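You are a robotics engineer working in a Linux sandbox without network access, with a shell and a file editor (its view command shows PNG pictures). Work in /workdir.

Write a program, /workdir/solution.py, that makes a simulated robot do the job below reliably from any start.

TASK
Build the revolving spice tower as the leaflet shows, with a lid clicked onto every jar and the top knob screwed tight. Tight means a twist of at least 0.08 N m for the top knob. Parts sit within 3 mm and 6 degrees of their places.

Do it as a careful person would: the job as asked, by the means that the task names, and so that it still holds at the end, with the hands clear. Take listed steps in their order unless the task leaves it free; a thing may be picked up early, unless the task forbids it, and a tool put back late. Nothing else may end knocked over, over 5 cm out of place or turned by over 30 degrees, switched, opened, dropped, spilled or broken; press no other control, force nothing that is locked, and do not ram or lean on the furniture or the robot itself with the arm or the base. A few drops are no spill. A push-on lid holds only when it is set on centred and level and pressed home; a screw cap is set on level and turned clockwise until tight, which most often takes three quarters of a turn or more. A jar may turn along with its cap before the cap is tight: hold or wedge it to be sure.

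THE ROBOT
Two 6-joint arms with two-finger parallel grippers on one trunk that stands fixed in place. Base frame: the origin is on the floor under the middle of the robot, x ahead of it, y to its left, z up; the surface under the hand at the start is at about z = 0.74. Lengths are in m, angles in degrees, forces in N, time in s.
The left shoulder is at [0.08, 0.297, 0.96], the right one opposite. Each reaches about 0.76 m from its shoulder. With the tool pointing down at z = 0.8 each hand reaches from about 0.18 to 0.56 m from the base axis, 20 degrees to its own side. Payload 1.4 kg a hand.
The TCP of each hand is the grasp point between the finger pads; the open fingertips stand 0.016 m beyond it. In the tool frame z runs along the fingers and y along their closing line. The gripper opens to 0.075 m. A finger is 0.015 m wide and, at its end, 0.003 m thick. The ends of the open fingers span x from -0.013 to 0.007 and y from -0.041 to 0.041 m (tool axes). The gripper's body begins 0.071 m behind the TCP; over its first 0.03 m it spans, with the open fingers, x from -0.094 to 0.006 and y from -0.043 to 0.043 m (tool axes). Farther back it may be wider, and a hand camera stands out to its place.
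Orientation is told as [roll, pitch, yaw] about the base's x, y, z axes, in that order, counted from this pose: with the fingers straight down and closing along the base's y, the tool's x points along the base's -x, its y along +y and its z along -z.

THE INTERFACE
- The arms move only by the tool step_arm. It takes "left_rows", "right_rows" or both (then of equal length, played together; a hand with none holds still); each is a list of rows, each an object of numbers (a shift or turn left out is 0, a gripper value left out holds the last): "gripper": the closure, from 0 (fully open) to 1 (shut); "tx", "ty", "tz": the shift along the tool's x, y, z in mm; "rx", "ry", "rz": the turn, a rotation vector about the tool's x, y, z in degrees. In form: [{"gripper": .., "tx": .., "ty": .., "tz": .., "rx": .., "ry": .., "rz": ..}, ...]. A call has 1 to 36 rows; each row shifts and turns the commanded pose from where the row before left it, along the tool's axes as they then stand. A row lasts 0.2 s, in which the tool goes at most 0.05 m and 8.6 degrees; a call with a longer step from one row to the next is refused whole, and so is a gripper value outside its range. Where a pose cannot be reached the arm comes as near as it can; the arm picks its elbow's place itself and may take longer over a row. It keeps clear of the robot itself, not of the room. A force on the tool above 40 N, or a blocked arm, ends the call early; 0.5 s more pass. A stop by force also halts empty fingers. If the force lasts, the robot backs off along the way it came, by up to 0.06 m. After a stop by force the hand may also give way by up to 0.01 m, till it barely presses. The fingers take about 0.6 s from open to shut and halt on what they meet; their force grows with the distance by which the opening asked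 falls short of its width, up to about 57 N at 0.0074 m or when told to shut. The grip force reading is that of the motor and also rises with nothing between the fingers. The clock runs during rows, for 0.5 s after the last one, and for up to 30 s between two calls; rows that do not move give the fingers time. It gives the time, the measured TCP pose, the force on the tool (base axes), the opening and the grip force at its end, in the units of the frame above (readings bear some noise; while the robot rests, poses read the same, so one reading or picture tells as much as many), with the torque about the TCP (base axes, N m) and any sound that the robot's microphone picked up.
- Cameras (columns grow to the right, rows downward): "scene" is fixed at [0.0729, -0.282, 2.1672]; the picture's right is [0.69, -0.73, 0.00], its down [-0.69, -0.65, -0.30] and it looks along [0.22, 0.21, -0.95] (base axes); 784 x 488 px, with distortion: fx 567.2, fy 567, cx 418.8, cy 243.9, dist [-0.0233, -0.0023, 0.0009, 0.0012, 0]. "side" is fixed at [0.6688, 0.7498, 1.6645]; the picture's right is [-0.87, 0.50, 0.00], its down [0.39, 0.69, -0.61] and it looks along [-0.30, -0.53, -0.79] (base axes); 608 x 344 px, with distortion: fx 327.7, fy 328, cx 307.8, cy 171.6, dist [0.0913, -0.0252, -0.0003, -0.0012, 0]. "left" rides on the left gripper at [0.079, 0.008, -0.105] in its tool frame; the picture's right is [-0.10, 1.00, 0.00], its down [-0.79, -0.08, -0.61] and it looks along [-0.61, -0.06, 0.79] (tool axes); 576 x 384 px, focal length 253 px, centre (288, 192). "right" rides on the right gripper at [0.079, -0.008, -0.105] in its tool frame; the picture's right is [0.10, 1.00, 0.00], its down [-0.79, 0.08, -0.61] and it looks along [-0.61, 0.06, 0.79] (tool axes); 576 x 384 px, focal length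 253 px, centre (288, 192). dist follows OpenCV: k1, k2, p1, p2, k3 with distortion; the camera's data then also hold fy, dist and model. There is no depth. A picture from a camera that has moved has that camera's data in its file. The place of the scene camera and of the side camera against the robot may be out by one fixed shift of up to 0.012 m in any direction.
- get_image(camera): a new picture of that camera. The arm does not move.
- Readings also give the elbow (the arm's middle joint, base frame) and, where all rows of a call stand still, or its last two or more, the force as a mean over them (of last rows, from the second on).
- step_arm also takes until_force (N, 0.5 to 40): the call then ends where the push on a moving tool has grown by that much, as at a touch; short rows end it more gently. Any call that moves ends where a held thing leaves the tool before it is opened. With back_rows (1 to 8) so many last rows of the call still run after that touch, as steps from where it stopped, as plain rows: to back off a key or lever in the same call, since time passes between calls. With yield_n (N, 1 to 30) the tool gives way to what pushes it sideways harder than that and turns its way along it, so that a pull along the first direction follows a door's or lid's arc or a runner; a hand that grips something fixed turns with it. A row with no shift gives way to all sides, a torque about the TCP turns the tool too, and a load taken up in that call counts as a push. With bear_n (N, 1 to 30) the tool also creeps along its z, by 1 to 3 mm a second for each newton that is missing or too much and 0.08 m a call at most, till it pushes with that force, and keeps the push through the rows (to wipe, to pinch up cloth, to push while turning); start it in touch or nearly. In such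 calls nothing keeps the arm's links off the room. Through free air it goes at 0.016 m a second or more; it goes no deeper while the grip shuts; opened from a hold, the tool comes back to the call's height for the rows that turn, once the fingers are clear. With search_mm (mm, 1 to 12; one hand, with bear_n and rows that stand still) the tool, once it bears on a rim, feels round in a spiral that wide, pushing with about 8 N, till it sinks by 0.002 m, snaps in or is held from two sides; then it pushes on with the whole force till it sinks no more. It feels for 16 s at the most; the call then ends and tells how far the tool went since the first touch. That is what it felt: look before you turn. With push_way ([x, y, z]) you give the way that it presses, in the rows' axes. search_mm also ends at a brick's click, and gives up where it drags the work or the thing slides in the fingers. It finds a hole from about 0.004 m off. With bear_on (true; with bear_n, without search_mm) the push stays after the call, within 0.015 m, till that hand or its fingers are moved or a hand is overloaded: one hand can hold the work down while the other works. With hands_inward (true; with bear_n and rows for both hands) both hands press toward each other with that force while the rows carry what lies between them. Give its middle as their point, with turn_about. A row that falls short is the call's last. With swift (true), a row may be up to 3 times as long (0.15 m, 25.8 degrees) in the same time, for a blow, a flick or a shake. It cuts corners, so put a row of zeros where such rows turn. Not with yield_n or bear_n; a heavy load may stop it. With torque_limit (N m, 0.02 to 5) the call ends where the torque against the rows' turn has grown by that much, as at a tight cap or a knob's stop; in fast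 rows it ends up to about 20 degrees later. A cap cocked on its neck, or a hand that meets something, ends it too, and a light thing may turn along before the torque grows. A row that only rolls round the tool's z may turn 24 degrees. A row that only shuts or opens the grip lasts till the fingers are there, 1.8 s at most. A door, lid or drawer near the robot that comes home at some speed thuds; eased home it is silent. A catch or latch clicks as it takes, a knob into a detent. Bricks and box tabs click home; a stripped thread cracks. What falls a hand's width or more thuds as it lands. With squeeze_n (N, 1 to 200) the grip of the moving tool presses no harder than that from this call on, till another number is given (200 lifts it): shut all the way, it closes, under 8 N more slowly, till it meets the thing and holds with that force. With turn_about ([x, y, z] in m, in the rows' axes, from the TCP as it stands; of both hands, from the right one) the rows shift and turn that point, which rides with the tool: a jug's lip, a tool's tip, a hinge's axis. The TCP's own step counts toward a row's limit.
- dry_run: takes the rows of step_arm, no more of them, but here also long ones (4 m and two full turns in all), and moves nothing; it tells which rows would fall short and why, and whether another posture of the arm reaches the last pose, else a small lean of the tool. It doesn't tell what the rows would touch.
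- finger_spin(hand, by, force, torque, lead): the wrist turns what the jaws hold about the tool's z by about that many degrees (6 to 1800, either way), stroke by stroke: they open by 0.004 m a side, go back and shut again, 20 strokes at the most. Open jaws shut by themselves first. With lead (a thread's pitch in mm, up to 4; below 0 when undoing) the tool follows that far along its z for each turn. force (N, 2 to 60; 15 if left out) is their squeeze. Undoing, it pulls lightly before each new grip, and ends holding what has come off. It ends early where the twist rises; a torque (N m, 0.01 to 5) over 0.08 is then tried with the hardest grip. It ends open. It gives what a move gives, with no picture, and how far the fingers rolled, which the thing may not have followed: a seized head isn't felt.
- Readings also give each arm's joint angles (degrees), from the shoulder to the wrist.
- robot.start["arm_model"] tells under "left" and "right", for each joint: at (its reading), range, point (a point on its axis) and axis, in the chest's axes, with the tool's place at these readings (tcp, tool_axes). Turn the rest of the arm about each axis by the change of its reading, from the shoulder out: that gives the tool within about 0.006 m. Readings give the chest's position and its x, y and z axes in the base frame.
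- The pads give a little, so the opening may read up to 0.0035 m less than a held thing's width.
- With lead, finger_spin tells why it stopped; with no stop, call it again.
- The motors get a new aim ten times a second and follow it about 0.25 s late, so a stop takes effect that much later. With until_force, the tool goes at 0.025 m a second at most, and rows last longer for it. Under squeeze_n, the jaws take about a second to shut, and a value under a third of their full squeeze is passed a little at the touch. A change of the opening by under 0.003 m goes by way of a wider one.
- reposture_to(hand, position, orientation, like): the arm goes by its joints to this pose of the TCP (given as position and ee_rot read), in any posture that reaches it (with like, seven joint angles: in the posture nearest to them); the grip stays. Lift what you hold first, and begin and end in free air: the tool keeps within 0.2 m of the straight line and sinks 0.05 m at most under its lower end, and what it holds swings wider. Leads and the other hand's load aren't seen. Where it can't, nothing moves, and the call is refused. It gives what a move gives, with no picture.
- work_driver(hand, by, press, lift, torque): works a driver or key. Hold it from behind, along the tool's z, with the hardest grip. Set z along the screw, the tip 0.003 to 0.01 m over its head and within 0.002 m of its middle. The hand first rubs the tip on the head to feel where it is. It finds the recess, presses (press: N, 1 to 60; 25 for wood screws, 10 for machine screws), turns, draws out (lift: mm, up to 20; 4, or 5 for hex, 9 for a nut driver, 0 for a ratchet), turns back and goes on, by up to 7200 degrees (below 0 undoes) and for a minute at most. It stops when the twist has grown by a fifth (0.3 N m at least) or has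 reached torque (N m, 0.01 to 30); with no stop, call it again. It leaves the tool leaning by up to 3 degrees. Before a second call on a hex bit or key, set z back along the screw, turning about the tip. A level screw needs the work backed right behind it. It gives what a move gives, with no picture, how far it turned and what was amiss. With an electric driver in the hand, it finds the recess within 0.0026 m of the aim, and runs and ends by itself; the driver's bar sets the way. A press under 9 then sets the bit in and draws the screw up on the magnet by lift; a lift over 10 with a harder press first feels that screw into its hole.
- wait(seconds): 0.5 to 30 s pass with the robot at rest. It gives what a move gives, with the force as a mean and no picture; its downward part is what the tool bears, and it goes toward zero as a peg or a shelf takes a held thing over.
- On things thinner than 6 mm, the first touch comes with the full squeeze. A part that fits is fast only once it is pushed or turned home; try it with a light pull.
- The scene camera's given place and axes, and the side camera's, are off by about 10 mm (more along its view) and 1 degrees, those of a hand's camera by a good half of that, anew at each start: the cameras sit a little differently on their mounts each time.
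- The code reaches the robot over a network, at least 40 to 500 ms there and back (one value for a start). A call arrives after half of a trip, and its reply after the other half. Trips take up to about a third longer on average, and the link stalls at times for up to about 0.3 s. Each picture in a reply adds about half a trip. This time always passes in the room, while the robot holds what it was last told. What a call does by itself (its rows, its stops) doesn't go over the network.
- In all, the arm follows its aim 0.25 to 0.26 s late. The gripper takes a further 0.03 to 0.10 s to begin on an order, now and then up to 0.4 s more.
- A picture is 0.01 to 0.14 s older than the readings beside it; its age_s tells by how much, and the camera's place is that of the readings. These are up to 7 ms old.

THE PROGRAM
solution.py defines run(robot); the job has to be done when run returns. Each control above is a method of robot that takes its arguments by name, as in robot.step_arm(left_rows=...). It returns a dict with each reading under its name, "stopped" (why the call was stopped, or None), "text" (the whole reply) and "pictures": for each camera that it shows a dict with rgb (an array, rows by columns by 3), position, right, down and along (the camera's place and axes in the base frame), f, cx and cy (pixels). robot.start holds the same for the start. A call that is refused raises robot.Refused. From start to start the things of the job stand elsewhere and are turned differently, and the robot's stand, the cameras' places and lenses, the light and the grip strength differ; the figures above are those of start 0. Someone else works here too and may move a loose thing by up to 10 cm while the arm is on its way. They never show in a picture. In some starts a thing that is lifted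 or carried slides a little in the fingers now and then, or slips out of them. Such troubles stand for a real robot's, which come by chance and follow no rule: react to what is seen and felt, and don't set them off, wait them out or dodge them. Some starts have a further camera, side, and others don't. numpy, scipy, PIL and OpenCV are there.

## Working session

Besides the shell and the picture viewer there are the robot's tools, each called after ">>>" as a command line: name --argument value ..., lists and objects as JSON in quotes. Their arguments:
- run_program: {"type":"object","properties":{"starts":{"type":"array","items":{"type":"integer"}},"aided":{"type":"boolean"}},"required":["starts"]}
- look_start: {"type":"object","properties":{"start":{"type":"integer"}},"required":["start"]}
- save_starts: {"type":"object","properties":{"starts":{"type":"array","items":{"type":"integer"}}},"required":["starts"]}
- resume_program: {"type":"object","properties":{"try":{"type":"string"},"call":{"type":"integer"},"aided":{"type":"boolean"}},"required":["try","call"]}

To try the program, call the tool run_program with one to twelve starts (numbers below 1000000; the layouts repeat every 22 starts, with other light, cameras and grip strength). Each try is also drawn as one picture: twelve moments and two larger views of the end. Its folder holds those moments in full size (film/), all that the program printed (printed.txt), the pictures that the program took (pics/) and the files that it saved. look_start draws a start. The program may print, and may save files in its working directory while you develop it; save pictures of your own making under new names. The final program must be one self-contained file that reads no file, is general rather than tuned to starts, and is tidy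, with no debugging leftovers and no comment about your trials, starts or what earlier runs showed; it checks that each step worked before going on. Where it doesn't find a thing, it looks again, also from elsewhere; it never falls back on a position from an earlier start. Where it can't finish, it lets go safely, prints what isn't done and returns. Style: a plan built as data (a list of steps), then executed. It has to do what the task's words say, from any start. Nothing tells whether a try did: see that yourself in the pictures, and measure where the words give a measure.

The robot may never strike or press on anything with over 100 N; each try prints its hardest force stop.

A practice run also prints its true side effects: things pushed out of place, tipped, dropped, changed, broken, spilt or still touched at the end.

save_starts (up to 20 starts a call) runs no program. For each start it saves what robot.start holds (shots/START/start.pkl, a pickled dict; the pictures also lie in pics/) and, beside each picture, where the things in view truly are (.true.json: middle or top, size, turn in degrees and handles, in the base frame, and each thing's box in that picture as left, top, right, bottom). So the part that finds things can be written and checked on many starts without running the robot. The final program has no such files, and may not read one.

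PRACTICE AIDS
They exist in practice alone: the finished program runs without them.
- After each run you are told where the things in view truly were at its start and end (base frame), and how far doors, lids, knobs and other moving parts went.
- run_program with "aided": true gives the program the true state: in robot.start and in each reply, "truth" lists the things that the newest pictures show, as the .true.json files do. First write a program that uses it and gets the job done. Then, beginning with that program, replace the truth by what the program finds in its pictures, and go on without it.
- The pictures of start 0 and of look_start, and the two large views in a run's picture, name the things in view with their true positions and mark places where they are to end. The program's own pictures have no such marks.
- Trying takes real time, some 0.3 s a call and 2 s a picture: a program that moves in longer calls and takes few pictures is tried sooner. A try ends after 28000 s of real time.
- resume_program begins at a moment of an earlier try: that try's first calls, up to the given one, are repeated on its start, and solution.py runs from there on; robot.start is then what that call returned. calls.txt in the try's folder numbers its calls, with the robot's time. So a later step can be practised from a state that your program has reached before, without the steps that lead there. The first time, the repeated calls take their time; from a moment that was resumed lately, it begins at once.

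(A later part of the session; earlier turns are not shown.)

```bash
cd /workdir; cat src/vision.py src/calibration.py
```

```text
# ---------------------------------------------------------------- pictures

GLINT, CREASE, RIM, PALE_RIM = range(4)
WOOD = np.array([170, 130, 82], np.float32)
EITHER_WAY = np.array([[0.33, 1.0], [0.34, 0.0], [0.33, -1.0]], np.float32)


def sample(image, uv):
    """Bilinear samples of an image at an array of pixel places."""
    count = np.size(uv) // 2
    places = np.zeros(((count // 256 + 1) * 256, 2), np.float32)
    places[:count] = np.reshape(uv, (-1, 2))
    out = cv2.remap(image, places.clip(-1e4, 1e4).reshape(-1, 256, 2), None, cv2.INTER_LINEAR,
                    borderMode=cv2.BORDER_REPLICATE)
    return out.reshape((-1,) + image.shape[2:])[:count].reshape(np.shape(uv)[:-1] + image.shape[2:])


def ramp(value, low, high):
    return np.clip((value - low) / (high - low), 0, 1)


def wood_gains(images):
    """The gains that give the table's wood its usual colour in a camera's images."""
    pixels = np.vstack([image[::4, ::4].reshape(-1, 3) for image in images])
    red, green, blue = pixels.T
    wood = (red > 1.5 * blue) & (green > 1.15 * blue) & (red > green) & (red > 60)
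    return WOOD / np.median(pixels[wood], 0) if wood.sum() > 200 else np.ones(3, np.float32)


def warmth(image):
    return (image[..., 0] - image[..., 2]) / (image[..., 0] + image[..., 2] + 8)


def colour_share(image, colour):
    """From 0 to 1, how surely each pixel is red, brown or yellow; glare changes little in it."""
    red, green, blue = np.moveaxis(image, -1, 0)
    if colour == "yellow":
        return ramp(green - 1.3 * blue, 34, 52) * (red > green)
    redness = red - 1.8 * green + 0.8 * blue
    vivid = np.maximum(ramp(redness, 52, 78), ramp(redness / (green + 15), 0.9, 1.3))
    return vivid if colour == "red" else ramp(redness / np.minimum(green + 20, 100), 0.08, 0.16) * (1 - vivid)


class View:
    """A picture with the best known pose T of its camera."""

    def __init__(self, camera, picture, gains=1):
        self.camera = camera
        self.image = cv2.GaussianBlur(np.asarray(picture["rgb"], np.float32), (0, 0), 0.6) * gains
        axes = np.array([picture["right"], picture["down"], picture["along"]], float).T
        self.T = self.given = pose(rot(rotvec(axes)), picture["position"])
        self.f = np.array([picture["f"], picture.get("fy", picture["f"])], float)
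        self.centre = np.array([picture["cx"], picture["cy"]]) - 0.5
        self.dist = np.asarray(picture["dist"], float) if picture.get("dist") is not None else None
        self.free = np.zeros(self.image.shape[:2], np.float32)
        self.free[3:-3, 3:-3] = 1
        self.patches = None

    @property
    def eye(self):
        return self.T[:3, 3]

    def distort(self, xy):
        if self.dist is None:
            return xy
        k1, k2, p1, p2, k3 = self.dist
        x, y = xy[..., 0], xy[..., 1]
        r2 = np.minimum(x * x + y * y, 2.0)
        scale = 1 + r2 * (k1 + r2 * (k2 + r2 * k3))
        return np.stack([x * scale + 2 * p1 * x * y + p2 * (r2 + 2 * x * x),
                         y * scale + 2 * p2 * x * y + p1 * (r2 + 2 * y * y)], -1)

    def project(self, points):
        p = (np.asarray(points) - self.eye) @ self.T[:3, :3]
        return self.distort(p[..., :2] / np.maximum(p[..., 2:], 1e-3)) * self.f + self.centre

    def rays(self, uv):
        seen = (np.asarray(uv, float) - self.centre) / self.f
        xy = seen
        for _ in range(5):
            xy = xy + seen - self.distort(xy)
        return unit(np.concatenate([xy, np.ones_like(xy[..., :1])], -1) @ self.T[:3, :3].T)

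    def on_plane(self, uv, z):
        ray = self.rays(uv)
        return self.eye + ray * (z - self.eye[2]) / np.minimum(ray[..., 2:], -1e-3)

    def shows(self, uv):
        return sample(self.free, uv) > 0.99

    def cover(self, corners):
        """Marks what lies behind the hull of these points as not shown."""
        hull = cv2.convexHull(self.project(corners).clip(-1e4, 1e4).round().astype(np.int32))
        cv2.fillConvexPoly(self.free, hull, 0)
        cv2.polylines(self.free, [hull], True, 0, 5)

    def normals(self, points, tangents):
        """Pixel places of edge points, and the normals to the left of their tangents."""
        uv = self.project(points)
        along = unit(self.project(points + 1e-5 * tangents) - uv)
        return uv, np.stack([along[..., 1], -along[..., 0]], -1)

    def slopes(self, points, normals):
        """How many pixels an edge moves along its normal for a metre along each base axis."""
        uv = self.project(points)
        return np.stack([((self.project(points + 1e-6 * e) - uv) * normals).sum(-1) for e in np.eye(3)], -1) * 1e6


def hidden(shape, T, points, eye, pad=-0.0003):
    """Which of the points the part hides from the eye."""
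    back = inverse(T)
    p = apply(back, points)[:, None, :]
    d = apply(back, eye) - p
    x, y, outer, inner, bottom, top = shape.tubes.T
    rise = np.where(np.abs(d[..., 2]) < 1e-9, 1e-9, d[..., 2])
    ta, tb = (bottom - pad - p[..., 2]) / rise, (top + pad - p[..., 2]) / rise
    t0, t1 = np.maximum(np.minimum(ta, tb), 0), np.minimum(np.maximum(ta, tb), 1)
    px, py, dx, dy = p[..., 0] - x, p[..., 1] - y, d[..., 0], d[..., 1]
    nearest = np.clip(-(px * dx + py * dy) / (dx * dx + dy * dy + 1e-12), t0, t1)
    r0, r1, least = (np.hypot(px + t * dx, py + t * dy) for t in (t0, t1, nearest))
    return ((t0 < t1) & (least < outer + pad) & (np.maximum(r0, r1) > inner - pad)).any(1)


def outline(shape, T, view, spacing=3.0):
    """The part's visible edges: points and tangents in its own frame, and the kind of each.

    On the silhouette (RIM, or PALE_RIM where the part has no telling colour) View.normals point outward.
    """
    eye = apply(inverse(T), view.eye)
    step = spacing * np.linalg.norm(eye - UP * shape.height / 2) / view.f[0]
    points, tangents, tags = [], [], []

    def circle(x, y, radius, z, tag):
        a = np.linspace(0, 2 * np.pi, int(np.clip(2 * np.pi * radius / step, 12, 120)), endpoint=False)
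        points.append(np.stack([x + radius * np.cos(a), y + radius * np.sin(a), z + 0 * a], 1))
        tangents.append(np.stack([-np.sin(a), np.cos(a), 0 * a], 1))
        tags.append(np.full(len(a), tag))

    glinting = len(shape.glints) > 0 and T[2, 2] > 0.8
    for k, (x, y, outer, inner, bottom, top) in enumerate(shape.tubes):
        for j, (radius, z) in enumerate(((outer, top), (outer, bottom), (inner, top), (inner, bottom))):
            if radius > 0 and not (glinting and z > 0.01):
                circle(x, y, radius, z, 10 * k + j)
        away = math.hypot(eye[0] - x, eye[1] - y)
        if away > outer:
            count = int((top - bottom) * away / math.hypot(away, eye[2] - top) / step)
            z = bottom + (top - bottom) * (np.arange(count) + 0.5) / max(count, 1)
            for side in (-1, 1):
                a = math.atan2(eye[1] - y, eye[0] - x) + side * math.acos(outer / away)
                points.append(np.stack([x + outer * math.cos(a) + 0 * z, y + outer * math.sin(a) + 0 * z, z], 1))
                tangents.append(np.tile(UP, (count, 1)))
                tags.append(np.full(count, 10 * k + 4))
    for k, (radius, z) in enumerate(shape.glints if glinting else ()):
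        circle(0, 0, radius, z, -1 - k)
    points, tangents, tags = np.vstack(points), np.vstack(tangents), np.concatenate(tags)
    keep = ~hidden(shape, np.eye(4), points + np.outer(tags < 0, UP * MM), eye)
    points, tangents, tags = points[keep], tangents[keep], tags[keep]
    aside = unit(np.cross(tangents, points - eye)) * step / spacing
    left, right = (hidden(shape, np.eye(4), eye + 3 * (points + s * aside - eye), eye, 0) for s in (1, -1))
    tangents[left & ~right] *= -1
    kinds = np.select([tags < 0, left == right, points[:, 2] < shape.painted], [GLINT, CREASE, RIM], PALE_RIM)
    keep = (kinds != CREASE) | (len(shape.glints) == 0)
    return points[keep], tangents[keep], kinds[keep]


def edge_contrast(view, uv, normals, kinds, tint):
    """How plainly the picture shows each edge at these pixel places, in grey levels."""
    contrast = np.zeros(uv.shape[:-1], np.float32)
    glint = kinds == GLINT
    at, across = uv[..., ~glint, :], normals[~glint]
    drop = sample(view.image, at - across) - sample(view.image, at + across)
    either = drop @ EITHER_WAY
    contrast[..., ~glint] = np.where(kinds[~glint] == RIM, drop @ tint, np.hypot(either[..., 0], either[..., 1]))
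    if glint.any():
        at, across = uv[..., glint, :], 2.2 * normals[glint]
        inner, middle, outer = (sample(view.image, at + k * across) @ tint for k in (-1, 0, 1))
        contrast[..., glint] = 1.5 * (middle - (inner + outer) / 2 - 0.3 * np.abs(inner - outer))
    return contrast


def find_edges(view, uv, normals, kinds, tint, reach):
    """The offset along each normal to the likeliest edge, and that edge's contrast."""
    offsets = np.arange(-reach, reach + 0.01, 0.5)
    contrast = edge_contrast(view, uv + offsets[:, None, None] * normals, normals, kinds, tint).T
    middle = contrast[:, 1:-1]
    peaks = (middle >= contrast[:, :-2]) & (middle > contrast[:, 2:])
    liking = np.sqrt(np.maximum(middle, 0)) * peaks * np.exp(-(offsets[1:-1] / reach) ** 2)
    rows, best = np.arange(len(uv)), liking.argmax(1) + 1
    a, b, c = (contrast[rows, best + k] for k in (-1, 0, 1))
    offset = offsets[best] + 0.25 * np.clip((a - c) / np.minimum(a - 2 * b + c, -1e-6), -1, 1)
    return offset, np.where(liking.max(1) > 0, b, 0)

# ---------------------------------------------------------------- where a hand truly is

STIFFNESS = np.array([80.0, 80, 80, 10, 10, 10])
LINK_MASS = np.array([1.2, 0.85, 0.45, 1.0]) * np.array(
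    [[1, 1, 1, 1], [1, 1, 1, 1], [0, 1, 1, 1], [0, 0, 1, 1], [0, 0, 0, 1], [0, 0, 0, 1]])
FULL_GAP = 0.075

# Edges of the open left gripper that its camera sees: both ends, in mm along the tool's axes.
FINGER_EDGES = MM * np.array([
    (5.7, -39.6, 15.9, 5.5, -38.5, 15.9), (5.6, -44.5, -7.9, 5.7, -40.6, 13.6),
    (5.6, -62.4, -52.0, 5.8, -47.2, -16.3), (5.6, -62.8, -59.2, 5.5, -62.9, -55.1),
    (-41.0, -62.1, -61.3, 3.2, -62.2, -61.3), (-8.9, -37.3, 12.4, -43.4, -39.4, -24.8),
    (2.5, -38.0, 17.1, -4.7, -37.6, 16.0), (5.5, 38.5, 16.0, 5.8, 39.6, 15.9),
    (5.6, 40.7, 13.4, 5.6, 44.4, -6.9), (5.7, 46.5, -14.6, 5.6, 59.8, -46.0),
    (4.2, 62.0, -50.9, 3.8, 62.3, -65.4), (-0.6, 63.0, -68.1, -38.5, 63.1, -68.0),
    (-42.8, 39.3, -24.5, -8.4, 37.3, 12.7), (-3.6, 37.6, 16.3, 2.7, 37.9, 17.0),
    (6.2, 7.5, -63.1, 6.2, 20.7, -63.1), (1.7, 2.2, -68.0, 1.9, 2.0, -64.1),
    (-1.5, -20.4, -69.5, -1.4, -4.1, -69.6)]).reshape(-1, 2, 3)
FINGER_CORNERS = MM * np.array([(6, 0, 17), (6, 4, 17), (-8, 0, 14), (-8, 4, 14), (6, 26, -52),
                                (6, 26, -70), (6, 0, -70), (-90, 0, -70), (-90, 26, -70)])
PALM_CORNERS = MM * np.array([(7, 63, -62), (7, -63, -62), (7, 63, -130), (7, -63, -130)])


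def gravity(hand, q):
    """The torque of the arm's own weight on each joint."""
    tool, points, axes = chain(hand, q)
    centres = np.vstack([(points[1:4] + points[2:5]) / 2, points[4] + tool[:3, :3] @ (0.015, 0, 0.05)])
    levers = LINK_MASS @ centres - LINK_MASS.sum(1)[:, None] * points
    return 9.81 * (levers[:, 0] * axes[:, 1] - levers[:, 1] * axes[:, 0])


class Calibration:
    """How an arm differs from its readings: joint zeros, sag, play, the shoulder's seat, the tool's length."""

    USUAL = np.r_[np.radians([0, 0, 0, 0, 0, 0, 0, .05, .015, .19, .81, .38, .15, .04, .02, .09, .08, .13]),
                  0, 0, 0, 0, 0, 0, .0006, 0, -.0012]
    SPREAD = np.r_[np.radians([1, 1, 1, 2.5, 1.5, 2, .01, .02, .02, .1, .2, .3, .05, .03, .03, .05, .05, .08]),
                   .008, .008, .008, .01, .012, .0001, .0005, .0005, .001]

    def __init__(self, hand, mount):
        self.hand, self.mount = hand, mount
        self.values = self.USUAL.copy()

    def seat(self, values):
        turn = rot(values[21:24])
        return pose(turn, values[18:21] + shoulder(self.hand) - turn @ shoulder(self.hand))

    def bend(self, q, drive, values):
        torque = gravity(self.hand, q) - drive
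        return values[:6] + values[6:12] * torque + values[12:18] * np.tanh(torque / 0.3)

    def tool(self, q, drive=0.0, values=None):
        """The true tool pose at the motor angles q, where the motors pull with drive beyond the arm's weight."""
        values = self.values if values is None else values
        bent = q + self.bend(q, drive, values)
        return self.seat(values) @ chain(self.hand, bent)[0] @ pose(None, values[24:])

    def joints(self, T, margin=0.0):
        """The motor angles that put the true tool at T, or None."""
        bent = solve_joints(self.hand, inverse(self.seat(self.values)) @ T @ pose(None, -self.values[24:]), -0.1)
        if bent is None:
            return None
        q = bent - self.bend(bent - self.values[:6], 0.0, self.values)
        inside = (np.minimum(q, bent) > JOINT_LOW + margin) & (np.maximum(q, bent) < JOINT_HIGH - margin)
        return q if inside.all() else None

    def fit_mount(self, views):
        """Places the camera on the hand by the outline of the open fingers."""
        view = copy.copy(views[0])
        view.image = 100 * np.log(np.mean([v.image for v in views], 0) + 15)
        view.T = self.mount
        ends = FINGER_EDGES * (1, SIDE[self.hand], 1)
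        counts = np.clip(np.linalg.norm(view.project(ends[:, 1]) - view.project(ends[:, 0]), axis=1) / 5, 2, 10)
        points = np.vstack([np.linspace(a, b, int(n)) for (a, b), n in zip(ends, counts)])
        tangents = np.repeat(unit(ends[:, 1] - ends[:, 0]) * SIDE[self.hand], counts.astype(int), 0)
        normals = view.normals(points, tangents)[1]
        grey, shift = view.image @ GREY, np.zeros(3)
        for step, count, width in ((0.002, 10, 5), (0.0007, 4, 2.5)):
            shifts = shift + grid(*[np.arange(-count, count + 1) * step] * 3)
            uv = view.project(points - shifts[:, None])
            rise = sample(grey, uv + width * normals) - sample(grey, uv - width * normals)
            shift = shifts[rise.clip(-30, 40).mean(1).argmax()]
        view.T = shifted(self.mount, shift)
        view.image = np.mean([v.image for v in views], 0)
        prior = 1 / np.array([0.006] * 3 + [0.008] * 3) ** 2
        for reach in (7, 7, 5, 5, 4, 3, 3, 3):
            uv, normals = view.normals(points, tangents)
            offset, contrast = find_edges(view, uv, normals, np.full(len(uv), RIM), -GREY, reach)
            weight = view.shows(uv) * (contrast > 8) / (1 + (4 * offset / reach) ** 2) / 0.3 ** 2
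            slope = view.slopes(points, normals)
            J = -np.c_[slope, np.cross(points - view.eye, slope)]
            view.T = nudged(view.T, np.linalg.solve(J.T * weight @ J + np.diag(prior),
                                                    J.T * weight @ offset - prior * difference(view.T, self.mount)))
        self.mount = view.T

    def cover_hand(self, view, gap):
        tool = view.T @ inverse(self.mount)
        for side in (-1, 1):
            view.cover(apply(tool, (FINGER_CORNERS + (0, gap / 2, 0)) * (1, side, 1)))
        view.cover(apply(tool, PALM_CORNERS))
```

```bash
cd /workdir; cat src/finder.py
```

```text
# ---------------------------------------------------------------- finding the parts

LEAFLET_HALF, LEAFLET_PROFILE = 0.22, ((-0.005, 0), (0.13, 0.28), (0.22, 0))

class Site:
    """The table, the mat on it and the leaflet that stands behind the mat."""

    def __init__(self, overhead, mat):
        self.mat = mat
        self.middle = mat.T[:3, 3]
        self.xs = self.middle[0] + np.arange(-0.3, 0.37, 0.004)
        self.ys = self.middle[1] + np.arange(-0.63, 0.63, 0.004)
        self.floor = grid(self.xs, self.ys, [TABLE_Z]).reshape(len(self.xs), len(self.ys), 3)
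        uv = overhead.project(self.floor)
        colours, shown = sample(overhead.image, uv), overhead.shows(uv)
        wood = self.opened((warmth(colours) > 0.25) & shown, 3)
        self.front = self.near_edge(wood)
        bare = ~wood & shown
        self.leaflet = self.tent(bare & (self.floor[..., 0] > self.middle[0]) & (mat.depth(self.floor) < -0.01)
                                 & (np.abs(self.floor[..., 1] - self.middle[1]) < 0.4))
        self.floor[..., 2] = self.ground(self.floor)

    @staticmethod
    def opened(mask, size):
        return cv2.morphologyEx(mask.astype(np.uint8), cv2.MORPH_OPEN, np.ones((size, size))) > 0

    def near_edge(self, mask):
        """The two ends of the straight side that a patch on the table turns to the robot."""
        points = np.array([(self.xs[column.argmax()], y) for column, y in zip(mask.T, self.ys) if column.any()])
        lines = zip(points[::3], points[len(points) // 3::3])
        x, y = points[max((np.abs((points - a) @ (unit(b - a)[::-1] * (1, -1))) < 0.006 for a, b in lines), key=sum)].T
        return np.stack([np.polyval(np.polyfit(y, x, 1), y[[0, -1]]), y[[0, -1]]], 1)

    def tent(self, pale):
        """The leaflet's frame: x runs backward from the middle of its lower edge."""
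        patches = cv2.findContours(np.uint8(self.opened(pale, 3)), cv2.RETR_EXTERNAL, cv2.CHAIN_APPROX_SIMPLE)[0]
        if not patches or cv2.contourArea(paper := max(patches, key=cv2.contourArea)) < 500:
            return pose(None, (*self.middle[:2] + (0.19, 0), TABLE_Z))
        a, b = self.near_edge(cv2.fillConvexPoly(np.zeros(pale.shape, np.uint8), cv2.convexHull(paper), 1))
        return pose(rot_z(math.atan2(a[0] - b[0], b[1] - a[1])), (*(a + b) / 2, TABLE_Z))

    def cover_leaflet(self, view):
        corners = apply(self.leaflet, [(x, y * LEAFLET_HALF, z) for x, z in LEAFLET_PROFILE for y in np.linspace(-1, 1, 9)])
        ahead = (corners - view.eye) @ view.T[:3, 2] > 0.02
        if ahead.sum() > 2:
            view.cover(corners[ahead])

    def ground(self, points):
        return np.where(self.mat.depth(points) > 0, MAT_Z, TABLE_Z)

    def behind_front(self, points):
        (x0, y0), (x1, y1) = self.front
        return points[..., 0] - x0 - (points[..., 1] - y0) * (x1 - x0) / (y1 - y0)

    def inside_table(self, points):
        return np.min([self.behind_front(points), points[..., 1] - self.ys[0], self.ys[-1] - points[..., 1]], 0)

    def postures(self, shape, middle):
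        """Groups of poses in which a part may rest about here: standing, astride the mat's edge, on its side."""
        depth = self.mat.depth(middle)
        spins = [rot_z(a) for a in np.radians(np.arange(0, 90, 6) if len(shape.pockets) else [0])]
        levels = [MAT_Z] * int(depth > -0.025) + [TABLE_Z] * int(depth < 0.025 - shape.base)
        standing = [pose(spin, (*middle[:2], z)) for z in levels for spin in spins]
        if -shape.base - 0.03 < depth < 0.015:
            for span in (1.05, 1.35, 1.8):
                tilt = math.asin(min((MAT_Z - TABLE_Z) / (span * shape.base), 0.5))
                R = rot(np.cross(UP, self.mat.outward(middle)) * tilt)
                place = (*middle[:2] - R[:2, 2] * shape.height / 2, TABLE_Z + shape.base * math.sin(tilt))
                standing += [pose(R @ spin, place) for spin in spins]
        yield standing
        if shape.radius < shape.height < 0.1:
            turns = [rot_z(a) @ rot_y(math.pi / 2) for a in np.radians(np.arange(0, 360, 15))]
            yield [pose(R, (*middle[:2], z + shape.radius) - R[:, 2] * shape.height / 2) for z in levels for R in turns]

    def slack(self, part):
        """Stands a part exactly upright where it must be, and tells how its pose is still free."""
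        spin = 1 if len(part.shape.pockets) else FIRM
        depth = self.mat.depth(part.place)
        if part.axis[2] > math.cos(0.003 / part.shape.base) and not -part.shape.base + 0.004 < depth < -0.002:
            part.T = pose(upright(part.T)[:3, :3], (*part.middle[:2], MAT_Z if depth > -0.003 else TABLE_Z))
            return 1, 1, FIRM, FIRM, FIRM, spin
        return 1, 1, 0.002, 0.1, 0.1, 0.1

    def share(self, view, colour):
        """For each pixel: how surely it shows a part of this colour, and whether that can be told there."""
        if colour not in ("glass", "cream"):
            return colour_share(view.image, colour), view.free
        rows, columns = view.free.shape
        coarse = view.on_plane(grid(np.arange(0.5, rows, 2), np.arange(0.5, columns, 2))[:, ::-1], MAT_Z - 0.004)
        on_mat, on_table = (cv2.resize(d.reshape(rows // 2, -1).astype(np.float32), (columns, rows))
                            for d in (self.mat.depth(coarse), self.inside_table(coarse)))
        mat, wood = (on_mat > 0.006) & (view.free > 0), (on_mat < -0.008) & (on_table > 0.004) & (view.free > 0)
        soft = cv2.GaussianBlur(view.image, (0, 0), 1.2)
        share = ramp(warmth(soft), 0.29, 0.22)
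        if mat.sum() > 100:
            usual = np.median(soft[mat], 0)
            paler = np.maximum(ramp(warmth(soft) - warmth(usual), 0.015, 0.04), ramp(soft[..., 0] / usual[0], 1.3, 1.6))
            share = np.where(mat, paler, share)
        return share, (mat | wood).astype(np.float32)


def upright(T):
    """T turned the shortest way, about its origin, till its z axis points up."""
    lean = np.cross(T[:3, 2], UP)
    return nudged(T, np.r_[0, 0, 0, unit(lean) * math.atan2(np.linalg.norm(lean), T[2, 2])])


def match(part, views, others, shifts=np.zeros((1, 3))):
    """From 0 to 1, how plainly the views show the part when it is moved by each of the shifts.

    Where a view has a map of patches, the part must also fill its patch and end where that ends.
    """
    edged, edges, filled, fills = np.zeros(len(shifts)), 1.0, 0, 0
    for view in views:
        points, _, normals, kinds, tint = open_edges(view, part, others)
        if len(points) < 8:
            continue
        weight, some = math.sqrt(len(points)), slice(None, None, len(points) // 90 + 1)
        points, normals, kinds = points[some], np.float32(normals[some]), kinds[some]
        uv = view.project(apply(part.T, points))
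        if len(shifts) > 1:
            moved = np.stack([view.project(apply(part.T, points) + MM * e) - uv for e in np.eye(3)])
            uv = uv + np.tensordot(shifts / MM, moved, 1)
        uv = np.float32(uv).reshape(len(shifts), -1, 2)
        contrast = edge_contrast(view, uv, normals, kinds, tint)
        plain = (kinds == CREASE) | (kinds == PALE_RIM)
        along = normals[plain, ::-1] * np.float32([1, -1])
        contrast[:, plain] -= edge_contrast(view, uv[:, plain], along, kinds[plain], tint)
        light = sample(view.image, uv[len(uv) // 2]).mean()
        edged += np.tanh(contrast / (1 + 0.07 * light)).mean(1) * weight
        edges += weight
        rim = (kinds >= RIM) & (points[:, 2] < 0.1)
        if view.patches is not None and rim.any():
            inner, outer = (sample(view.patches, uv[:, rim] + k * normals[rim]) for k in (-2, 3))
            filled += (inner - outer).mean(1) * weight
            fills += (np.abs(inner) + np.abs(outer)).mean(1) * weight
    return edged / edges if np.ndim(fills) == 0 else (edged / edges + filled / (fills + 8)) / 2


def slide_to_match(part, views, others, shifts):
    scores = match(part, views, others, shifts)
    part.T = shifted(part.T, shifts[scores.argmax()])
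    return scores.max()


def level_shifts(span, step):
    line = np.arange(-span, span + step / 2, step)
    return grid(line, line, [0])


def fit_pose(part, views, others, slack, reaches=(4, 3, 2.5), frame=None, riders=()):
    """Nudges a part onto its edges and those of the parts it bears, and tells how plainly it then shows.

    slack is how far it may shift along, and turn about, the axes of the frame (the base's if left out).
    """
    start, loose = part.T, np.diag(np.asarray(slack, float))
    if frame is not None:
        R = frame[:3, :3]
        loose = np.block([[R, np.cross(R.T, part.place - frame[:3, 3]).T], [0 * R, R]]) @ loose
    firmness = np.linalg.inv(loose).T @ np.linalg.inv(loose)
    for reach in reaches:
        H, g = firmness, firmness @ difference(part.T, start)
        for seen in filter(None, (sight(view, thing, others, reach) for view in views for thing in (part, *riders))):
            miss, _, J = seen.misses()
            J[:, 3:] += np.cross(seen.thing.place - part.place, J[:, :3])
            weight = 1 / (1 + (4 * miss / reach) ** 2) / seen.noise ** 2
            H, g = H + J.T * weight @ J, g + J.T * weight @ miss
        part.T = nudged(part.T, -np.linalg.solve(H, g))
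        for rider in riders:
            rider.T = rider.base.T @ rider.seat
    return match(part, views, others)[0]


def best_views(views, place, count=5):
    showing = [view for view in views if view.shows(view.project(place[None]))[0]]
    return sorted(showing, key=lambda v: (v.camera != "scene") * np.linalg.norm(v.eye - place) / v.f[0])[:count]


def recognise(site, shapes, place, views, others):
    """Parts of these shapes in their best poses about here, each with how plainly it shows."""
    views, results = best_views(views, place), []
    for groups in zip(*(site.postures(shape, place) for shape in shapes)):
        for shape, poses in zip(shapes, groups):
            guesses = [Part(shape, T) for T in poses]
            scores = [slide_to_match(part, views, others, level_shifts(0.02, 0.0025)) for part in guesses]
            for k in np.argsort(scores)[-3:]:
                fit_pose(guesses[k], views, others, site.slack(guesses[k]))
                results.append((fit_pose(guesses[k], views, others, site.slack(guesses[k])), guesses[k]))
        if results and max(score for score, _ in results) > CERTAIN:
            break
    return results


def hull_points(part):
    a = np.linspace(0, 2 * np.pi, 16, endpoint=False)
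    return [apply(part.T, np.vstack([np.stack([x + outer * np.cos(a), y + outer * np.sin(a), z + 0 * a], 1)
                                     for z in (bottom, top)])) for x, y, outer, _, bottom, top in part.shape.tubes]


def with_patches(site, view, colour, known):
    """The view with a map: 1 on this colour where no known part explains it, -1 off it, 0 where unsure."""
    masked, view = copy.copy(view), copy.copy(view)
    masked.free = view.free.copy()
    for corners in (c for part in known if part.in_sight(view) for c in hull_points(part)):
        masked.cover(corners)
    share, sure = site.share(masked, colour)
    view.patches = np.float32((2 * share - 1) * sure)
    return view


def likely_places(site, shape, views):
    """Where the views agree on a patch of about the shape's size, best first."""
    total, weight = 0, 0.3
    spots = site.floor + UP * min(shape.height / 2, 0.02) * (shape.radius < 0.05)
    for view in views:
        patch = sample(view.patches, view.project(spots)) * unit(view.eye - spots)[..., 2] ** 4
        total, weight = total + np.maximum(patch, 0), weight + np.abs(patch)
    disc = cv2.getStructuringElement(cv2.MORPH_ELLIPSE, (2 * int(shape.radius / 0.004) + 1,) * 2)
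    heat = cv2.filter2D(total / weight * (site.inside_table(spots) > -0.01), -1, disc / disc.sum())
    heat = cv2.GaussianBlur(heat, (0, 0), 1)
    peaks = (heat == cv2.dilate(heat, disc, iterations=2)) & (heat > (0.15 if shape.radius < 0.05 else 0.4))
    return list(spots[peaks][np.argsort(-heat[peaks])])


def overlap(a, b):
    return np.linalg.norm((a.middle - b.middle)[:2]) < (a.shape.radius + b.shape.radius) * 0.8


def find_parts(site, views, wanted, known=()):
    """Looks for one part of each shape in wanted, among the things that are not yet known."""
    found, wanted = [], list(wanted)
    for group in SEARCH_ORDER:
        shapes = [shape for shape in group if shape in wanted]
        if not shapes:
            continue
        others = [*known, *found]
        marked = [with_patches(site, view, shapes[0].colour, others) for view in views]
        places = likely_places(site, shapes[0], marked)[:sum(wanted.count(s) for s in shapes) + 3]
        results = [result for place in places for result in recognise(site, shapes, place, marked, others)]
        for score, part in sorted(results, key=lambda result: -result[0]):
            if score > PLAIN and part.shape in wanted and not any(overlap(part, p) for p in [*known, *found]):
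                part.score = score
                wanted.remove(part.shape)
                found.append(part)
    return found


PLAIN, CERTAIN = 0.45, 0.72
SEARCH_ORDER = [(LARGE_LID,), (SMALL_LID,), (FOOT, LARGE_CAROUSEL), (SMALL_CAROUSEL,), (KNOB,),
                (SMALL_JAR, LARGE_JAR, SPACER)]
```

```bash
cd /workdir; cat src/survey.py; cat dev/exp5.py dev/fake.py dev/sn.py
```

```text
# ---------------------------------------------------------------- making all cameras agree

FIRM = 1e-5


class Mat:
    """The grey mat; T is the middle of its top."""

    HALF = np.array([0.15, 0.38])

    def __init__(self, T):
        self.T = T

    def edges(self, view):
        eye = apply(inverse(self.T), view.eye)
        corners = np.array([(1, -1, 0), (-1, -1, 0), (-1, 1, 0), (1, 1, 0)]) * (*self.HALF, 0)
        points, tangents = [], []
        for a, b in zip(corners, np.roll(corners, -1, 0)):
            from_outside = np.cross(b - a, eye - a)[2] > 0
            points.append(np.linspace(a, b, 42)[1:-1] + from_outside * UP * (TABLE_Z - MAT_Z))
            tangents.append(np.tile(unit(b - a), (40, 1)))
        return np.vstack(points), np.vstack(tangents), np.full(160, RIM), np.float32(TINTS["mat"])

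    def in_sight(self, view):
        return True

    def beyond(self, points):
        local = (np.asarray(points)[..., :2] - self.T[:2, 3]) @ self.T[:2, :2]
        return np.abs(local) - self.HALF, np.sign(local)

    def depth(self, points):
        """How far the points lie inside the mat's sides."""
        return -self.beyond(points)[0].max(-1)

    def outward(self, point):
        """The level direction that leads from the mat to a point near its edge."""
        beyond, sign = self.beyond(point)
        return self.T[:3, :2] @ unit(sign * (np.maximum(beyond, 0) + 1e-6 * (beyond == beyond.max())))


class Sighting:
    """Points of a thing, and the lines (pixel place and normal) on which a view shows them."""

    def __init__(self, view, thing, points, uv, normals, noise):
        self.view, self.thing, self.points, self.uv, self.normals, self.noise = view, thing, points, uv, normals, noise

    def misses(self):
        """The misses in pixels, and how they grow with a nudge of the camera and of the thing."""
        points = apply(self.thing.T, self.points)
        slope = self.view.slopes(points, self.normals)
        return (((self.view.project(points) - self.uv) * self.normals).sum(1),
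                -np.hstack([slope, np.cross(points - self.view.eye, slope)]),
                np.hstack([slope, np.cross(points - self.thing.T[:3, 3], slope)]))


def open_edges(view, thing, others):
    """The edges of a thing that nothing hides: points, pixel places, normals, kinds and tint."""
    points, tangents, kinds, tint = thing.edges(view)
    world = apply(thing.T, points)
    uv, normals = view.normals(world, tangents @ thing.T[:3, :3].T)
    keep = view.shows(uv)
    rays = unit(world - view.eye)
    for other in others:
        if other is not thing and keep.any():
            near = np.linalg.norm(np.cross(rays, other.middle - view.eye), axis=1) < other.shape.radius + other.shape.height / 2
            if near.any():
                keep[near] &= ~hidden(other.shape, other.T, world[near], view.eye, MM)
    return points[keep], uv[keep], normals[keep], kinds[keep], tint


def sight(view, thing, others, reach):
    """Finds a thing's edges within reach pixels of where they are expected; None if too few show."""
    if not thing.in_sight(view):
        return None
    points, uv, normals, kinds, tint = open_edges(view, thing, others)
    if len(points) < 8:
        return None
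    offset, contrast = find_edges(view, uv, normals, kinds, tint, reach)
    keep = contrast > 4
    if keep.sum() < 8:
        return None
    noise = np.hypot(0.4, 6 / contrast[keep]) * max(1.0, keep.sum() / 40) ** 0.25
    return Sighting(view, thing, points[keep], (uv + offset[:, None] * normals)[keep], normals[keep], noise)


def lid_blobs(view):
    """The shape and pixel place of every whole blob with a lid's colour and size."""
    found = []
    for shape in (LARGE_LID, SMALL_LID):
        mask = (colour_share(view.image, shape.colour) > 0.5).astype(np.uint8)
        mask = cv2.morphologyEx(mask, cv2.MORPH_OPEN, np.ones((3, 3)))
        for contour in cv2.findContours(mask, cv2.RETR_EXTERNAL, cv2.CHAIN_APPROX_NONE)[0]:
            uv = contour[:, 0].astype(float)
            if len(uv) < 20 or not view.shows(uv).all() or (view.rays(uv)[:, 2] > -0.45).any():
                continue
            flat = view.on_plane(uv, MAT_Z + 0.004)[:, :2].astype(np.float32)
            middle, sides, _ = cv2.minAreaRect(flat / MM)
            sides = np.array(sides) * MM / (2 * shape.radius)
            if sides.min() > 0.75 and sides.max() < 1.6 and cv2.contourArea(flat) > 1.9 * shape.radius ** 2:
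                found.append((shape, view.project([middle[0] * MM, middle[1] * MM, MAT_Z + 0.004])))
    return found


def find_mat(view):
    """The grey mat, from the overhead view."""
    step = 0.003
    xs, ys = np.arange(0.1, 0.85, step), np.arange(-0.75, 0.75, step)
    uv = view.project(grid(xs, ys, [MAT_Z]).reshape(len(xs), len(ys), 3))
    warm = cv2.GaussianBlur(warmth(sample(view.image, uv)), (0, 0), 1)
    slope = np.hypot(*np.gradient(warm))
    best = (0, None)
    for limit in np.arange(-0.05, 0.25, 0.02):
        mask = cv2.morphologyEx(((warm < limit) & view.shows(uv)).astype(np.uint8), cv2.MORPH_OPEN, np.ones((9, 9)))
        for contour in cv2.findContours(mask, cv2.RETR_EXTERNAL, cv2.CHAIN_APPROX_NONE)[0]:
            box = cv2.minAreaRect(contour)
            short, long = np.sort(box[1]) * step
            if 0.25 < short < 0.35 and 0.65 < long < 0.85:
                corners = cv2.boxPoints(box)
                on_sides = np.mean([abs(cv2.pointPolygonTest(corners, (float(u), float(v)), True)) < 2
                                    for u, v in contour[::8, 0]])
                filled = cv2.contourArea(cv2.convexHull(contour)) / np.prod(box[1])
                sharp = np.median(slope[contour[:, 0, 1], contour[:, 0, 0]])
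                best = max(best, (on_sides * sharp * filled ** 4, corners), key=lambda b: b[0])
    if best[1] is None:
        return None
    corners = best[1][:, ::-1] * step + (xs[0], ys[0])
    long = max(corners[1] - corners[0], corners[2] - corners[1], key=np.linalg.norm)
    return Mat(pose(rot_z(-math.atan(long[0] / long[1])), (*corners.mean(0), MAT_Z)))


class Survey:
    """Adjusts the arms' calibrations, the cameras and the things seen until all pictures agree."""

    FIXED_CAMERA = np.array([0.012] * 3 + [0.018] * 3)
    HAND_CAMERA = np.array([0.0004] * 3 + [0.0015] * 3)

    def __init__(self, views, calibrations, mat):
        self.views, self.calibrations, self.mat = views, calibrations, mat

    def expected(self, view):
        """Where the calibration puts a hand's camera, and how that moves with each of its values."""
        cal = self.calibrations[view.camera]
        T = cal.tool(view.q, view.drive) @ cal.mount
        moves = [difference(cal.tool(view.q, view.drive, cal.values + step) @ cal.mount, T)
                 for step in 1e-5 * np.eye(len(cal.values))]
        return T, np.array(moves).T / 1e-5

    def match_lids(self, hand, lids):
        """Pairs the lid blobs in a hand's views with the lids, as one error of the arm best explains."""
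        pairs, spread = [], self.calibrations[hand].SPREAD
        for view in (v for v in self.views if v.camera == hand):
            by_values = self.expected(view)[1] * spread
            for number, (shape, uv) in enumerate(lid_blobs(view)):
                for lid in (l for l in lids if l.shape is shape):
                    seen = Sighting(view, lid, np.tile(UP * shape.height / 2, (2, 1)), uv, np.eye(2), 1.5)
                    miss, by_camera, by_lid = seen.misses()
                    x, y = lid.place[:2] - (0.45, 0)
                    by_scene = by_lid[:, :2] @ [[0.03, 0, -0.02 * y, 0.02 * x], [0, 0.03, 0.02 * x, 0.02 * y]]
                    pairs.append((seen, (id(view), number), miss, np.hstack([by_camera @ by_values, by_scene])))
        if not pairs:
            return []
        misses, slopes = np.array([p[2] for p in pairs]), np.array([p[3] for p in pairs])
        same_blob = np.array([[a[1] == b[1] for a in pairs] for b in pairs])
        best = (0, [])
        for first in range(len(pairs)):
            error, cover = np.zeros(slopes.shape[2]), np.eye(slopes.shape[2])
            left, chosen, merit = np.ones(len(pairs), bool), [], 0
            while left.any():
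                miss = misses + slopes @ error
                doubt = np.linalg.inv(slopes @ cover @ slopes.transpose(0, 2, 1) + 4.0 ** 2 * np.eye(2))
                surprise = np.where(left, np.einsum("ni,nij,nj->n", miss, doubt, miss), np.inf)
                k = surprise.argmin() if chosen else first
                if surprise[k] > 12:
                    break
                gain = cover @ slopes[k].T @ doubt[k]
                error, cover = error - gain @ miss[k], cover - gain @ slopes[k] @ cover
                chosen.append(pairs[k][0])
                merit += 12 - surprise[k]
                left &= ~same_blob[k]
            best = max(best, (merit, chosen), key=lambda b: b[0])
        return best[1]

    def adjust(self, sightings, slack, tolerance, rounds=2):
        """Gauss-Newton over everything; slack tells how far each thing may be nudged in a round."""
        hands = [h for h in self.calibrations if any(v.camera == h for v in self.views)]
        slack = {**slack, self.mat: (1, 1, FIRM, FIRM, FIRM, 1)}
        items = self.views + list(slack)
        index = {id(item): np.arange(6) + 6 * k for k, item in enumerate(items)}
        width = len(Calibration.USUAL)
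        index.update({h: np.arange(width) + 6 * len(items) + width * k for k, h in enumerate(hands)})
        size = 6 * len(items) + width * len(hands)
        for _ in range(rounds):
            H, g = np.zeros((size, size)), np.zeros(size)

            def add(keys, J, miss, weight):
                at = np.concatenate([index[key] for key in keys])
                H[np.ix_(at, at)] += J.T * weight @ J
                g[at] += J.T * weight @ miss

            for seen in sightings:
                miss, by_camera, by_thing = seen.misses()
                add((id(seen.view), id(seen.thing)), np.hstack([by_camera, by_thing]), miss,
                    1 / (1 + (miss / tolerance) ** 2) / seen.noise ** 2)
            for view in self.views:
                if view.camera in hands:
                    T, by_values = self.expected(view)
                    add((id(view), view.camera), np.hstack([np.eye(6), -by_values]), difference(view.T, T),
                        self.HAND_CAMERA ** -2)
                else:
                    add((id(view),), np.eye(6), difference(view.T, view.given), self.FIXED_CAMERA ** -2)
            for hand in hands:
                cal = self.calibrations[hand]
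                add((hand,), np.eye(width), cal.values - cal.USUAL, cal.SPREAD ** -2)
            for thing, loose in slack.items():
                add((id(thing),), np.eye(6), np.zeros(6), np.asarray(loose) ** -2.0)
            step = -np.linalg.solve(H, g)
            for item in items:
                item.T = nudged(item.T, step[index[id(item)]])
            for hand in hands:
                self.calibrations[hand].values += step[index[hand]]

    def polish(self, slack, reaches):
        """Adjusts everything to the edges of the mat and of these parts."""
        for reach in reaches:
            sightings = [seen for view in self.views for thing in [*slack, self.mat]
                         if (seen := sight(view, thing, slack, reach))]
            self.adjust(sightings, slack, reach / 4)
        return sightings

    def begin(self, overhead):
        """A first calibration, on the lids and the sides of the mat."""
        lids, sightings = [], []
        for shape, uv in lid_blobs(overhead):
            lid = Part(shape, pose(None, overhead.on_plane(uv, MAT_Z + 0.003) - UP * shape.height / 2))
            lid.T[2, 3] = np.interp(self.mat.depth(lid.place), (-0.02, 0.005), (TABLE_Z, MAT_Z))
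            lids.append(lid)
            sightings.append(Sighting(overhead, lid, np.tile(UP * shape.height / 2, (2, 1)), uv, np.eye(2), 0.7))
        for hand in self.calibrations:
            sightings += self.match_lids(hand, lids)
        lids = [lid for lid in lids if sum(seen.thing is lid for seen in sightings) > 1]
        sightings = [seen for seen in sightings if seen.thing in lids]
        sightings.append(sight(overhead, self.mat, lids, 8))
        slack = {lid: (1, 1, FIRM, FIRM, FIRM, FIRM) for lid in lids}
        for tolerance in (100, 10, 3):
            self.adjust(sightings, slack, tolerance)
        for lid in lids:
            if -0.03 < self.mat.depth(lid.place) < 0.01:
                slack[lid] = (1, 1, 0.003, 0.1, 0.1, FIRM)
        return self.polish(slack, (10, 6, 4, 3))
rng=np.random.default_rng(abs(hash(os.getcwd()))%1000)
def choose(b,part,goal,lift,spins=None,leans=range(0,66,4)):
    best=None
    for arm in b.arms.values():
        for g in grasps(part.shape,leans):
            if best and g.cost>best[0]: continue
            up=part.axis*(part.shape.height-GRIPS[part.shape][0][1]*MM+.025)
            r=find_reach(arm,b.space(),part.T,g,up,(.018,.01))
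            if not r: continue
            s=find_reach(arm,b.space(part),goal,g,UP*lift,(.01,),spins)
            if s and (not best or g.cost+r.cost+s.cost<best[0]): best=(g.cost+r.cost+s.cost,r,s)
    return best
def pick(b,part,r):
    arm=r.arm;arm.fingers(r.gap);b.go(arm,arm.joints(r.above))
    v=b.look(arm);T0=part.T;sc=fit_pose(part,[v],b.parts,(.003,.003,.0005,FIRM,FIRM,.02 if len(part.shape.pockets) else FIRM));DEBUG('hover',part.shape.name,sc,(part.T-T0)[:3,3]*1e3)
    T=shifted(r.T,(part.T-T0)[:3,3]);near=shifted(T,(r.above-r.T)[:3,3]*.15)
    arm.glide(near);arm.settle(T,.0012,tries=3)
    before=arm.T;arm.fingers(0)
    arm.held=part;arm.hold=inverse(before)@part.T;arm.hold[1,3]=(inverse(T)@part.T)[1,3]
    arm.glide(r.above);inhand(b,arm,'lift')
def frame(arm): return rot_z(math.atan2(-arm.T[0,1],arm.T[1,1]))
def inhand(b,arm,name,snap=True):
    part=arm.held;v=b.look(arm);T0=part.T
    sc=fit_pose(part,[v],b.parts,(.002,.0005,.002,.01,.1,.01),(8,5,3,2.5),arm.T@pose(None,PAD));d=difference(part.T,T0);R=frame(arm)
    DEBUG('inhand',name,sc,d[:3]@R*1e3,np.degrees(d[3:]@R));arm.hold=inverse(arm.T)@part.T
    return v
def restack(b):
    for _ in range(3):
        for p in b.parts:
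            if p.base: p.T=p.base.T@p.seat
def tower(b,arm,v,tier,name=None):
    T0=tier.T;riders=[p for p in b.parts if p.base is tier and tier.shape is not FOOT]
    if tier.shape is FOOT: sc=fit_pose(tier,[v],b.parts,(.0015,.0015,.001,FIRM,FIRM,FIRM),(6,4,3,2.5))
    else:
        sc=fit_pose(tier,[v],b.parts,(.003,.003,.001,.01,.01,.1),(10,7,5,4,3,2.5),riders=riders);tier.base.T[:2,3]=tier.place[:2];tier.seat=inverse(tier.base.T)@tier.T
    restack(b);d=difference(tier.T,T0);R=frame(arm)
    DEBUG('tower',sc,d[:3]@R*1e3,np.degrees(d[3:]@R),'z',tier.place[2],'tilt',np.degrees(tier.axis@R)[:2])
    if name: SNAP(v,[tier,*riders]+([arm.held] if arm.held else []),name)
def level(arm,s,goal):
    P=upright(s.T@arm.hold);P[:3,3]=goal[:3,3];return P@inverse(arm.hold)
def where(arm,goal): return ((arm.T@arm.hold)[:3,3]-goal[:3,3])@frame(arm)*1e3
def release(b,s,base,seat):
    arm=s.arm;arm.relax();arm.fingers(s.gap);p=arm.held;p.base=base;p.seat=pose(upright(inverse(base.T)@arm.T@arm.hold)[:3,:3],seat[:3,3]);restack(b);arm.held=None;arm.glide(shifted(arm.T,(s.above-s.T)[:3,3]),.015)
def trials(b,s,base,seat,tier,entry,n,deep):
    arm=s.arm;b.go(arm,arm.joints(s.above))
    for k in range(n+5):
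        v=inhand(b,arm,'above');tower(b,arm,v,tier,'hover' if k<2 else None);goal=base.T@seat;T=level(arm,s,goal)
        off=frame(arm)@np.r_[rng.uniform(-.004,.004),rng.uniform(-.003,.003),0]*(0<k<n);sway=.0015*(k%2==0 or k>=n);T=shifted(T,off)
        top=shifted(T,UP*(entry+.003));arm.glide(shifted(top,UP*.003));arm.settle(top,.001,arm.hold[:3,3],2);w0=where(arm,goal)
        low=shifted(T,UP*(entry-.005));arm.feel(top,low,.0007 if sway else .002,sway);w1=where(arm,goal);w2=None
        if w1[2]<entry*1e3-.5: arm.feel(low,shifted(T,UP*(entry-deep)),.0012 if sway else .002,sway/2);w2=where(arm,goal)
        DEBUG('TRIAL',arm.held.shape.name,'lean',round(math.degrees(s.grasp.lean)),'sway',sway*1e3,(off@frame(arm)*1e3)[:2].round(1),w0.round(1),w1.round(1),None if w2 is None else w2.round(1))
        if k>=n and w2 is not None and w2[2]<entry*1e3-4: return goal,T
        arm.glide(shifted(arm.T,UP*(entry+.022-where(arm,goal)[2]/1e3)),.006)
    raise Trouble('not in')
def thread(b,s,foot,seat):
    arm=s.arm;b.go(arm,arm.joints(s.above));v=inhand(b,arm,'above');tower(b,arm,v,foot,'rod');T=level(arm,s,foot.T)
    at=lambda z:shifted(T,UP*z)
    arm.glide(at(.186));arm.settle(at(.182),.001,arm.hold[:3,3],3);arm.feel(at(.182),at(.17),.003);DEBUG('ROD 170',where(arm,foot.T))
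    for k in range(4):
        z=where(arm,foot.T)[2]/1e3
        if z<.159: break
        arm.feel(at(z),at(z-.01),.0008,.001+.0003*k);DEBUG('ROD',z*1e3-10,where(arm,foot.T))
    arm.fingers(0,5)
    for k in range(10):
        z=where(arm,foot.T)[2]/1e3
        if z<seat[2,3]+.004: break
        to=max(z-.04,seat[2,3]-.002);arm.feel(at(z),at(to),.004,.0008);DEBUG('ROD',to*1e3,where(arm,foot.T),arm.gap*1e3,b.link.reply[arm.hand+'_finger_force'])
    inhand(b,arm,'down');release(b,s,foot,seat)
def run(robot):
    b=Bench(Counter(robot));_B.append(b)
    try:
        b.survey();SAVE(b,'survey')
        of=lambda sh:[p for p in b.parts if p.shape is sh and p.axis[2]>.99]
        foot,car=of(FOOT)[0],of(LARGE_CAROUSEL)[0];seat=pose(None,UP*.018)
        c,r,s=choose(b,car,foot.T@seat,.18,np.radians(np.arange(0,360,7.5)));DEBUG('plan',r.arm.hand,math.degrees(r.grasp.lean),c)
        pick(b,car,r);thread(b,s,foot,seat);TRUTH(b,'foot','large car');arm=s.arm
        b.go(arm,viewpoint(arm,b.space(),foot.place));tower(b,arm,b.look(arm),car,'car');SAVE(b,'car')
        leans=range(int(rng.choice([12,24,36])),60,4)
        opts=[(o,j,g) for j in of(LARGE_JAR)[:2] for k in car.shape.pockets if (o:=choose(b,j,car.T@(g:=pose(None,(k[0],k[1],.004))),.07,None,leans))]
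        (c,r,s),jar,seat=min(opts,key=lambda o:o[0][0]);DEBUG('plan',r.arm.hand,math.degrees(r.grasp.lean),c,len(opts))
        pick(b,jar,r);trials(b,s,car,seat,car,.011,10,.013);release(b,s,car,seat);TRUTH(b,'large',near=foot.place);tower(b,s.arm,b.look(s.arm),car,'jar in');SAVE(b,'jar')
        seat=pose(None,UP*.0445)
        (c,r,s),lid=min([(o,j) for j in of(LARGE_LID) if (o:=choose(b,j,jar.T@seat,.04,None,leans))],key=lambda o:o[0][0]);DEBUG('plan',r.arm.hand,math.degrees(r.grasp.lean),c)
        pick(b,lid,r);goal,T=trials(b,s,jar,seat,car,.0105,10,.011);SAVE(b,'lid',goal=goal);arm=s.arm;q=arm.q;p=(arm.T@arm.hold)[:3,3];w0=where(arm,goal);TRUTH(b,'large spice',near=foot.place)
        for F in (3,6,10,14,19,24,30):
            arm.play(list(np.linspace(arm.aim,q+arm.bias+arm.pushing(q,p,-UP*F),4)[1:]));DEBUG('press',F,where(arm,goal),b.link.reply[arm.hand+'_force'])
            if np.linalg.norm(where(arm,goal)-w0)>10 or b.link.reply.get('heard'): break
        arm.play(list(np.linspace(arm.aim,arm.q+arm.bias,5)[1:]));inhand(b,arm,'pressed');release(b,s,jar,seat);TRUTH(b,'large',near=foot.place);tower(b,arm,b.look(arm),car,'lid on')
    except Exception: DEBUG(traceback.format_exc())
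# runs solution.py offline against a perfect kinematic robot with recorded pictures: catches slips of the pen
import sys,pickle,os;sys.path[:0]=['/workdir/dev'];os.makedirs('/tmp/fk',exist_ok=True);os.chdir('/tmp/fk');open('log.txt','w')
exec(compile(open('/workdir/solution.py').read(),'/workdir/solution.py','exec'))
class Fake:
    class Refused(Exception): pass
    def __init__(s):
        s.d=pickle.load(open('/workdir/runs/005_start22/data.pkl','rb'));s.start=s.d['start'];s.T={h:read_pose(s.start,h) for h in SIDE};s.g={h:.075 for h in SIDE};s.t=0;s.k=0
    def rep(s):
        r=dict(t=s.t,stopped=None,text='t:')
        for h,T in s.T.items():
            r[h+'_position']=T[:3,3];r[h+'_ee_rot']=Rotation.from_matrix(T[:3,:3]@rot_y(math.pi)).as_euler('xyz',degrees=True);r[h+'_joint angles']=np.insert(np.degrees(solve_joints(h,T,-1)),2,0)
            r[h+'_finger_gap']=s.g[h];r[h+'_finger_force']=0;r[h+'_force']=[0,0,0];r[h+'_moment']=[0,0,0]
        return r
    def step_arm(s,left_rows=(),right_rows=(),**k):
        for h,rows in(('left',left_rows),('right',right_rows)):
            for w in rows:
                v=np.array([w.get(k,0) for k in('tx','ty','tz','rx','ry','rz')],float);assert np.linalg.norm(v[:3])<=50 and np.linalg.norm(v[3:])<=8.6,v
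                s.T[h]=s.T[h]@pose(rot(np.radians(v[3:])),v[:3]/1e3);s.t+=.2
                if 'gripper' in w:s.g[h]=.075*(1-w['gripper'])
        s.t+=.8;return s.rep()
    def reposture_to(s,hand,position,orientation,like):
        s.T[hand]=read_pose({hand+'_position':position,hand+'_ee_rot':orientation},hand);return s.rep()
    def get_image(s,camera):
        S=[x for x in s.d['shots'] if x['cam']==camera and x['tag']!='grip'];s.k+=1;return dict(pictures={camera:S[s.k%len(S)]['pic']})
if __name__=='__main__':
    def survey(b):
        LOAD(b,pickle.load(open(f'/workdir/runs/{sys.argv[1]}/survey.pkl','rb')))
        for a in b.arms.values(): b.link.robot.r.T[a.hand]=chain(a.hand,a.aim)[0]
        b.link.reply=b.link.robot.r.rep()
    Bench.survey=survey;sight=lambda *a:None;match=lambda p,v,o,s=np.zeros((1,3)):.8-np.abs(s).sum(1)
    run(Fake());print(open('log.txt').read())
import sys;sys.path.insert(0,'/workdir/dev')
from util import *
# usage: sn.py run cols scale x0 y0 x1 y1 pattern...
run=sys.argv[1];cols=int(sys.argv[2]);sc=float(sys.argv[3]);x0,y0,x1,y1=map(int,sys.argv[4:8])
fs=[f for p in sys.argv[8:] for f in sorted(glob.glob(f'/workdir/runs/{run}/{p}'))]
montage([cv2.resize(np.array(Image.open(f).convert('RGB'))[y0:y1,x0:x1],None,fx=sc,fy=sc,interpolation=cv2.INTER_AREA if sc<1 else cv2.INTER_CUBIC) for f in fs],cols,labels=['/'.join(f.split('/')[3:])[4:] for f in fs])
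```

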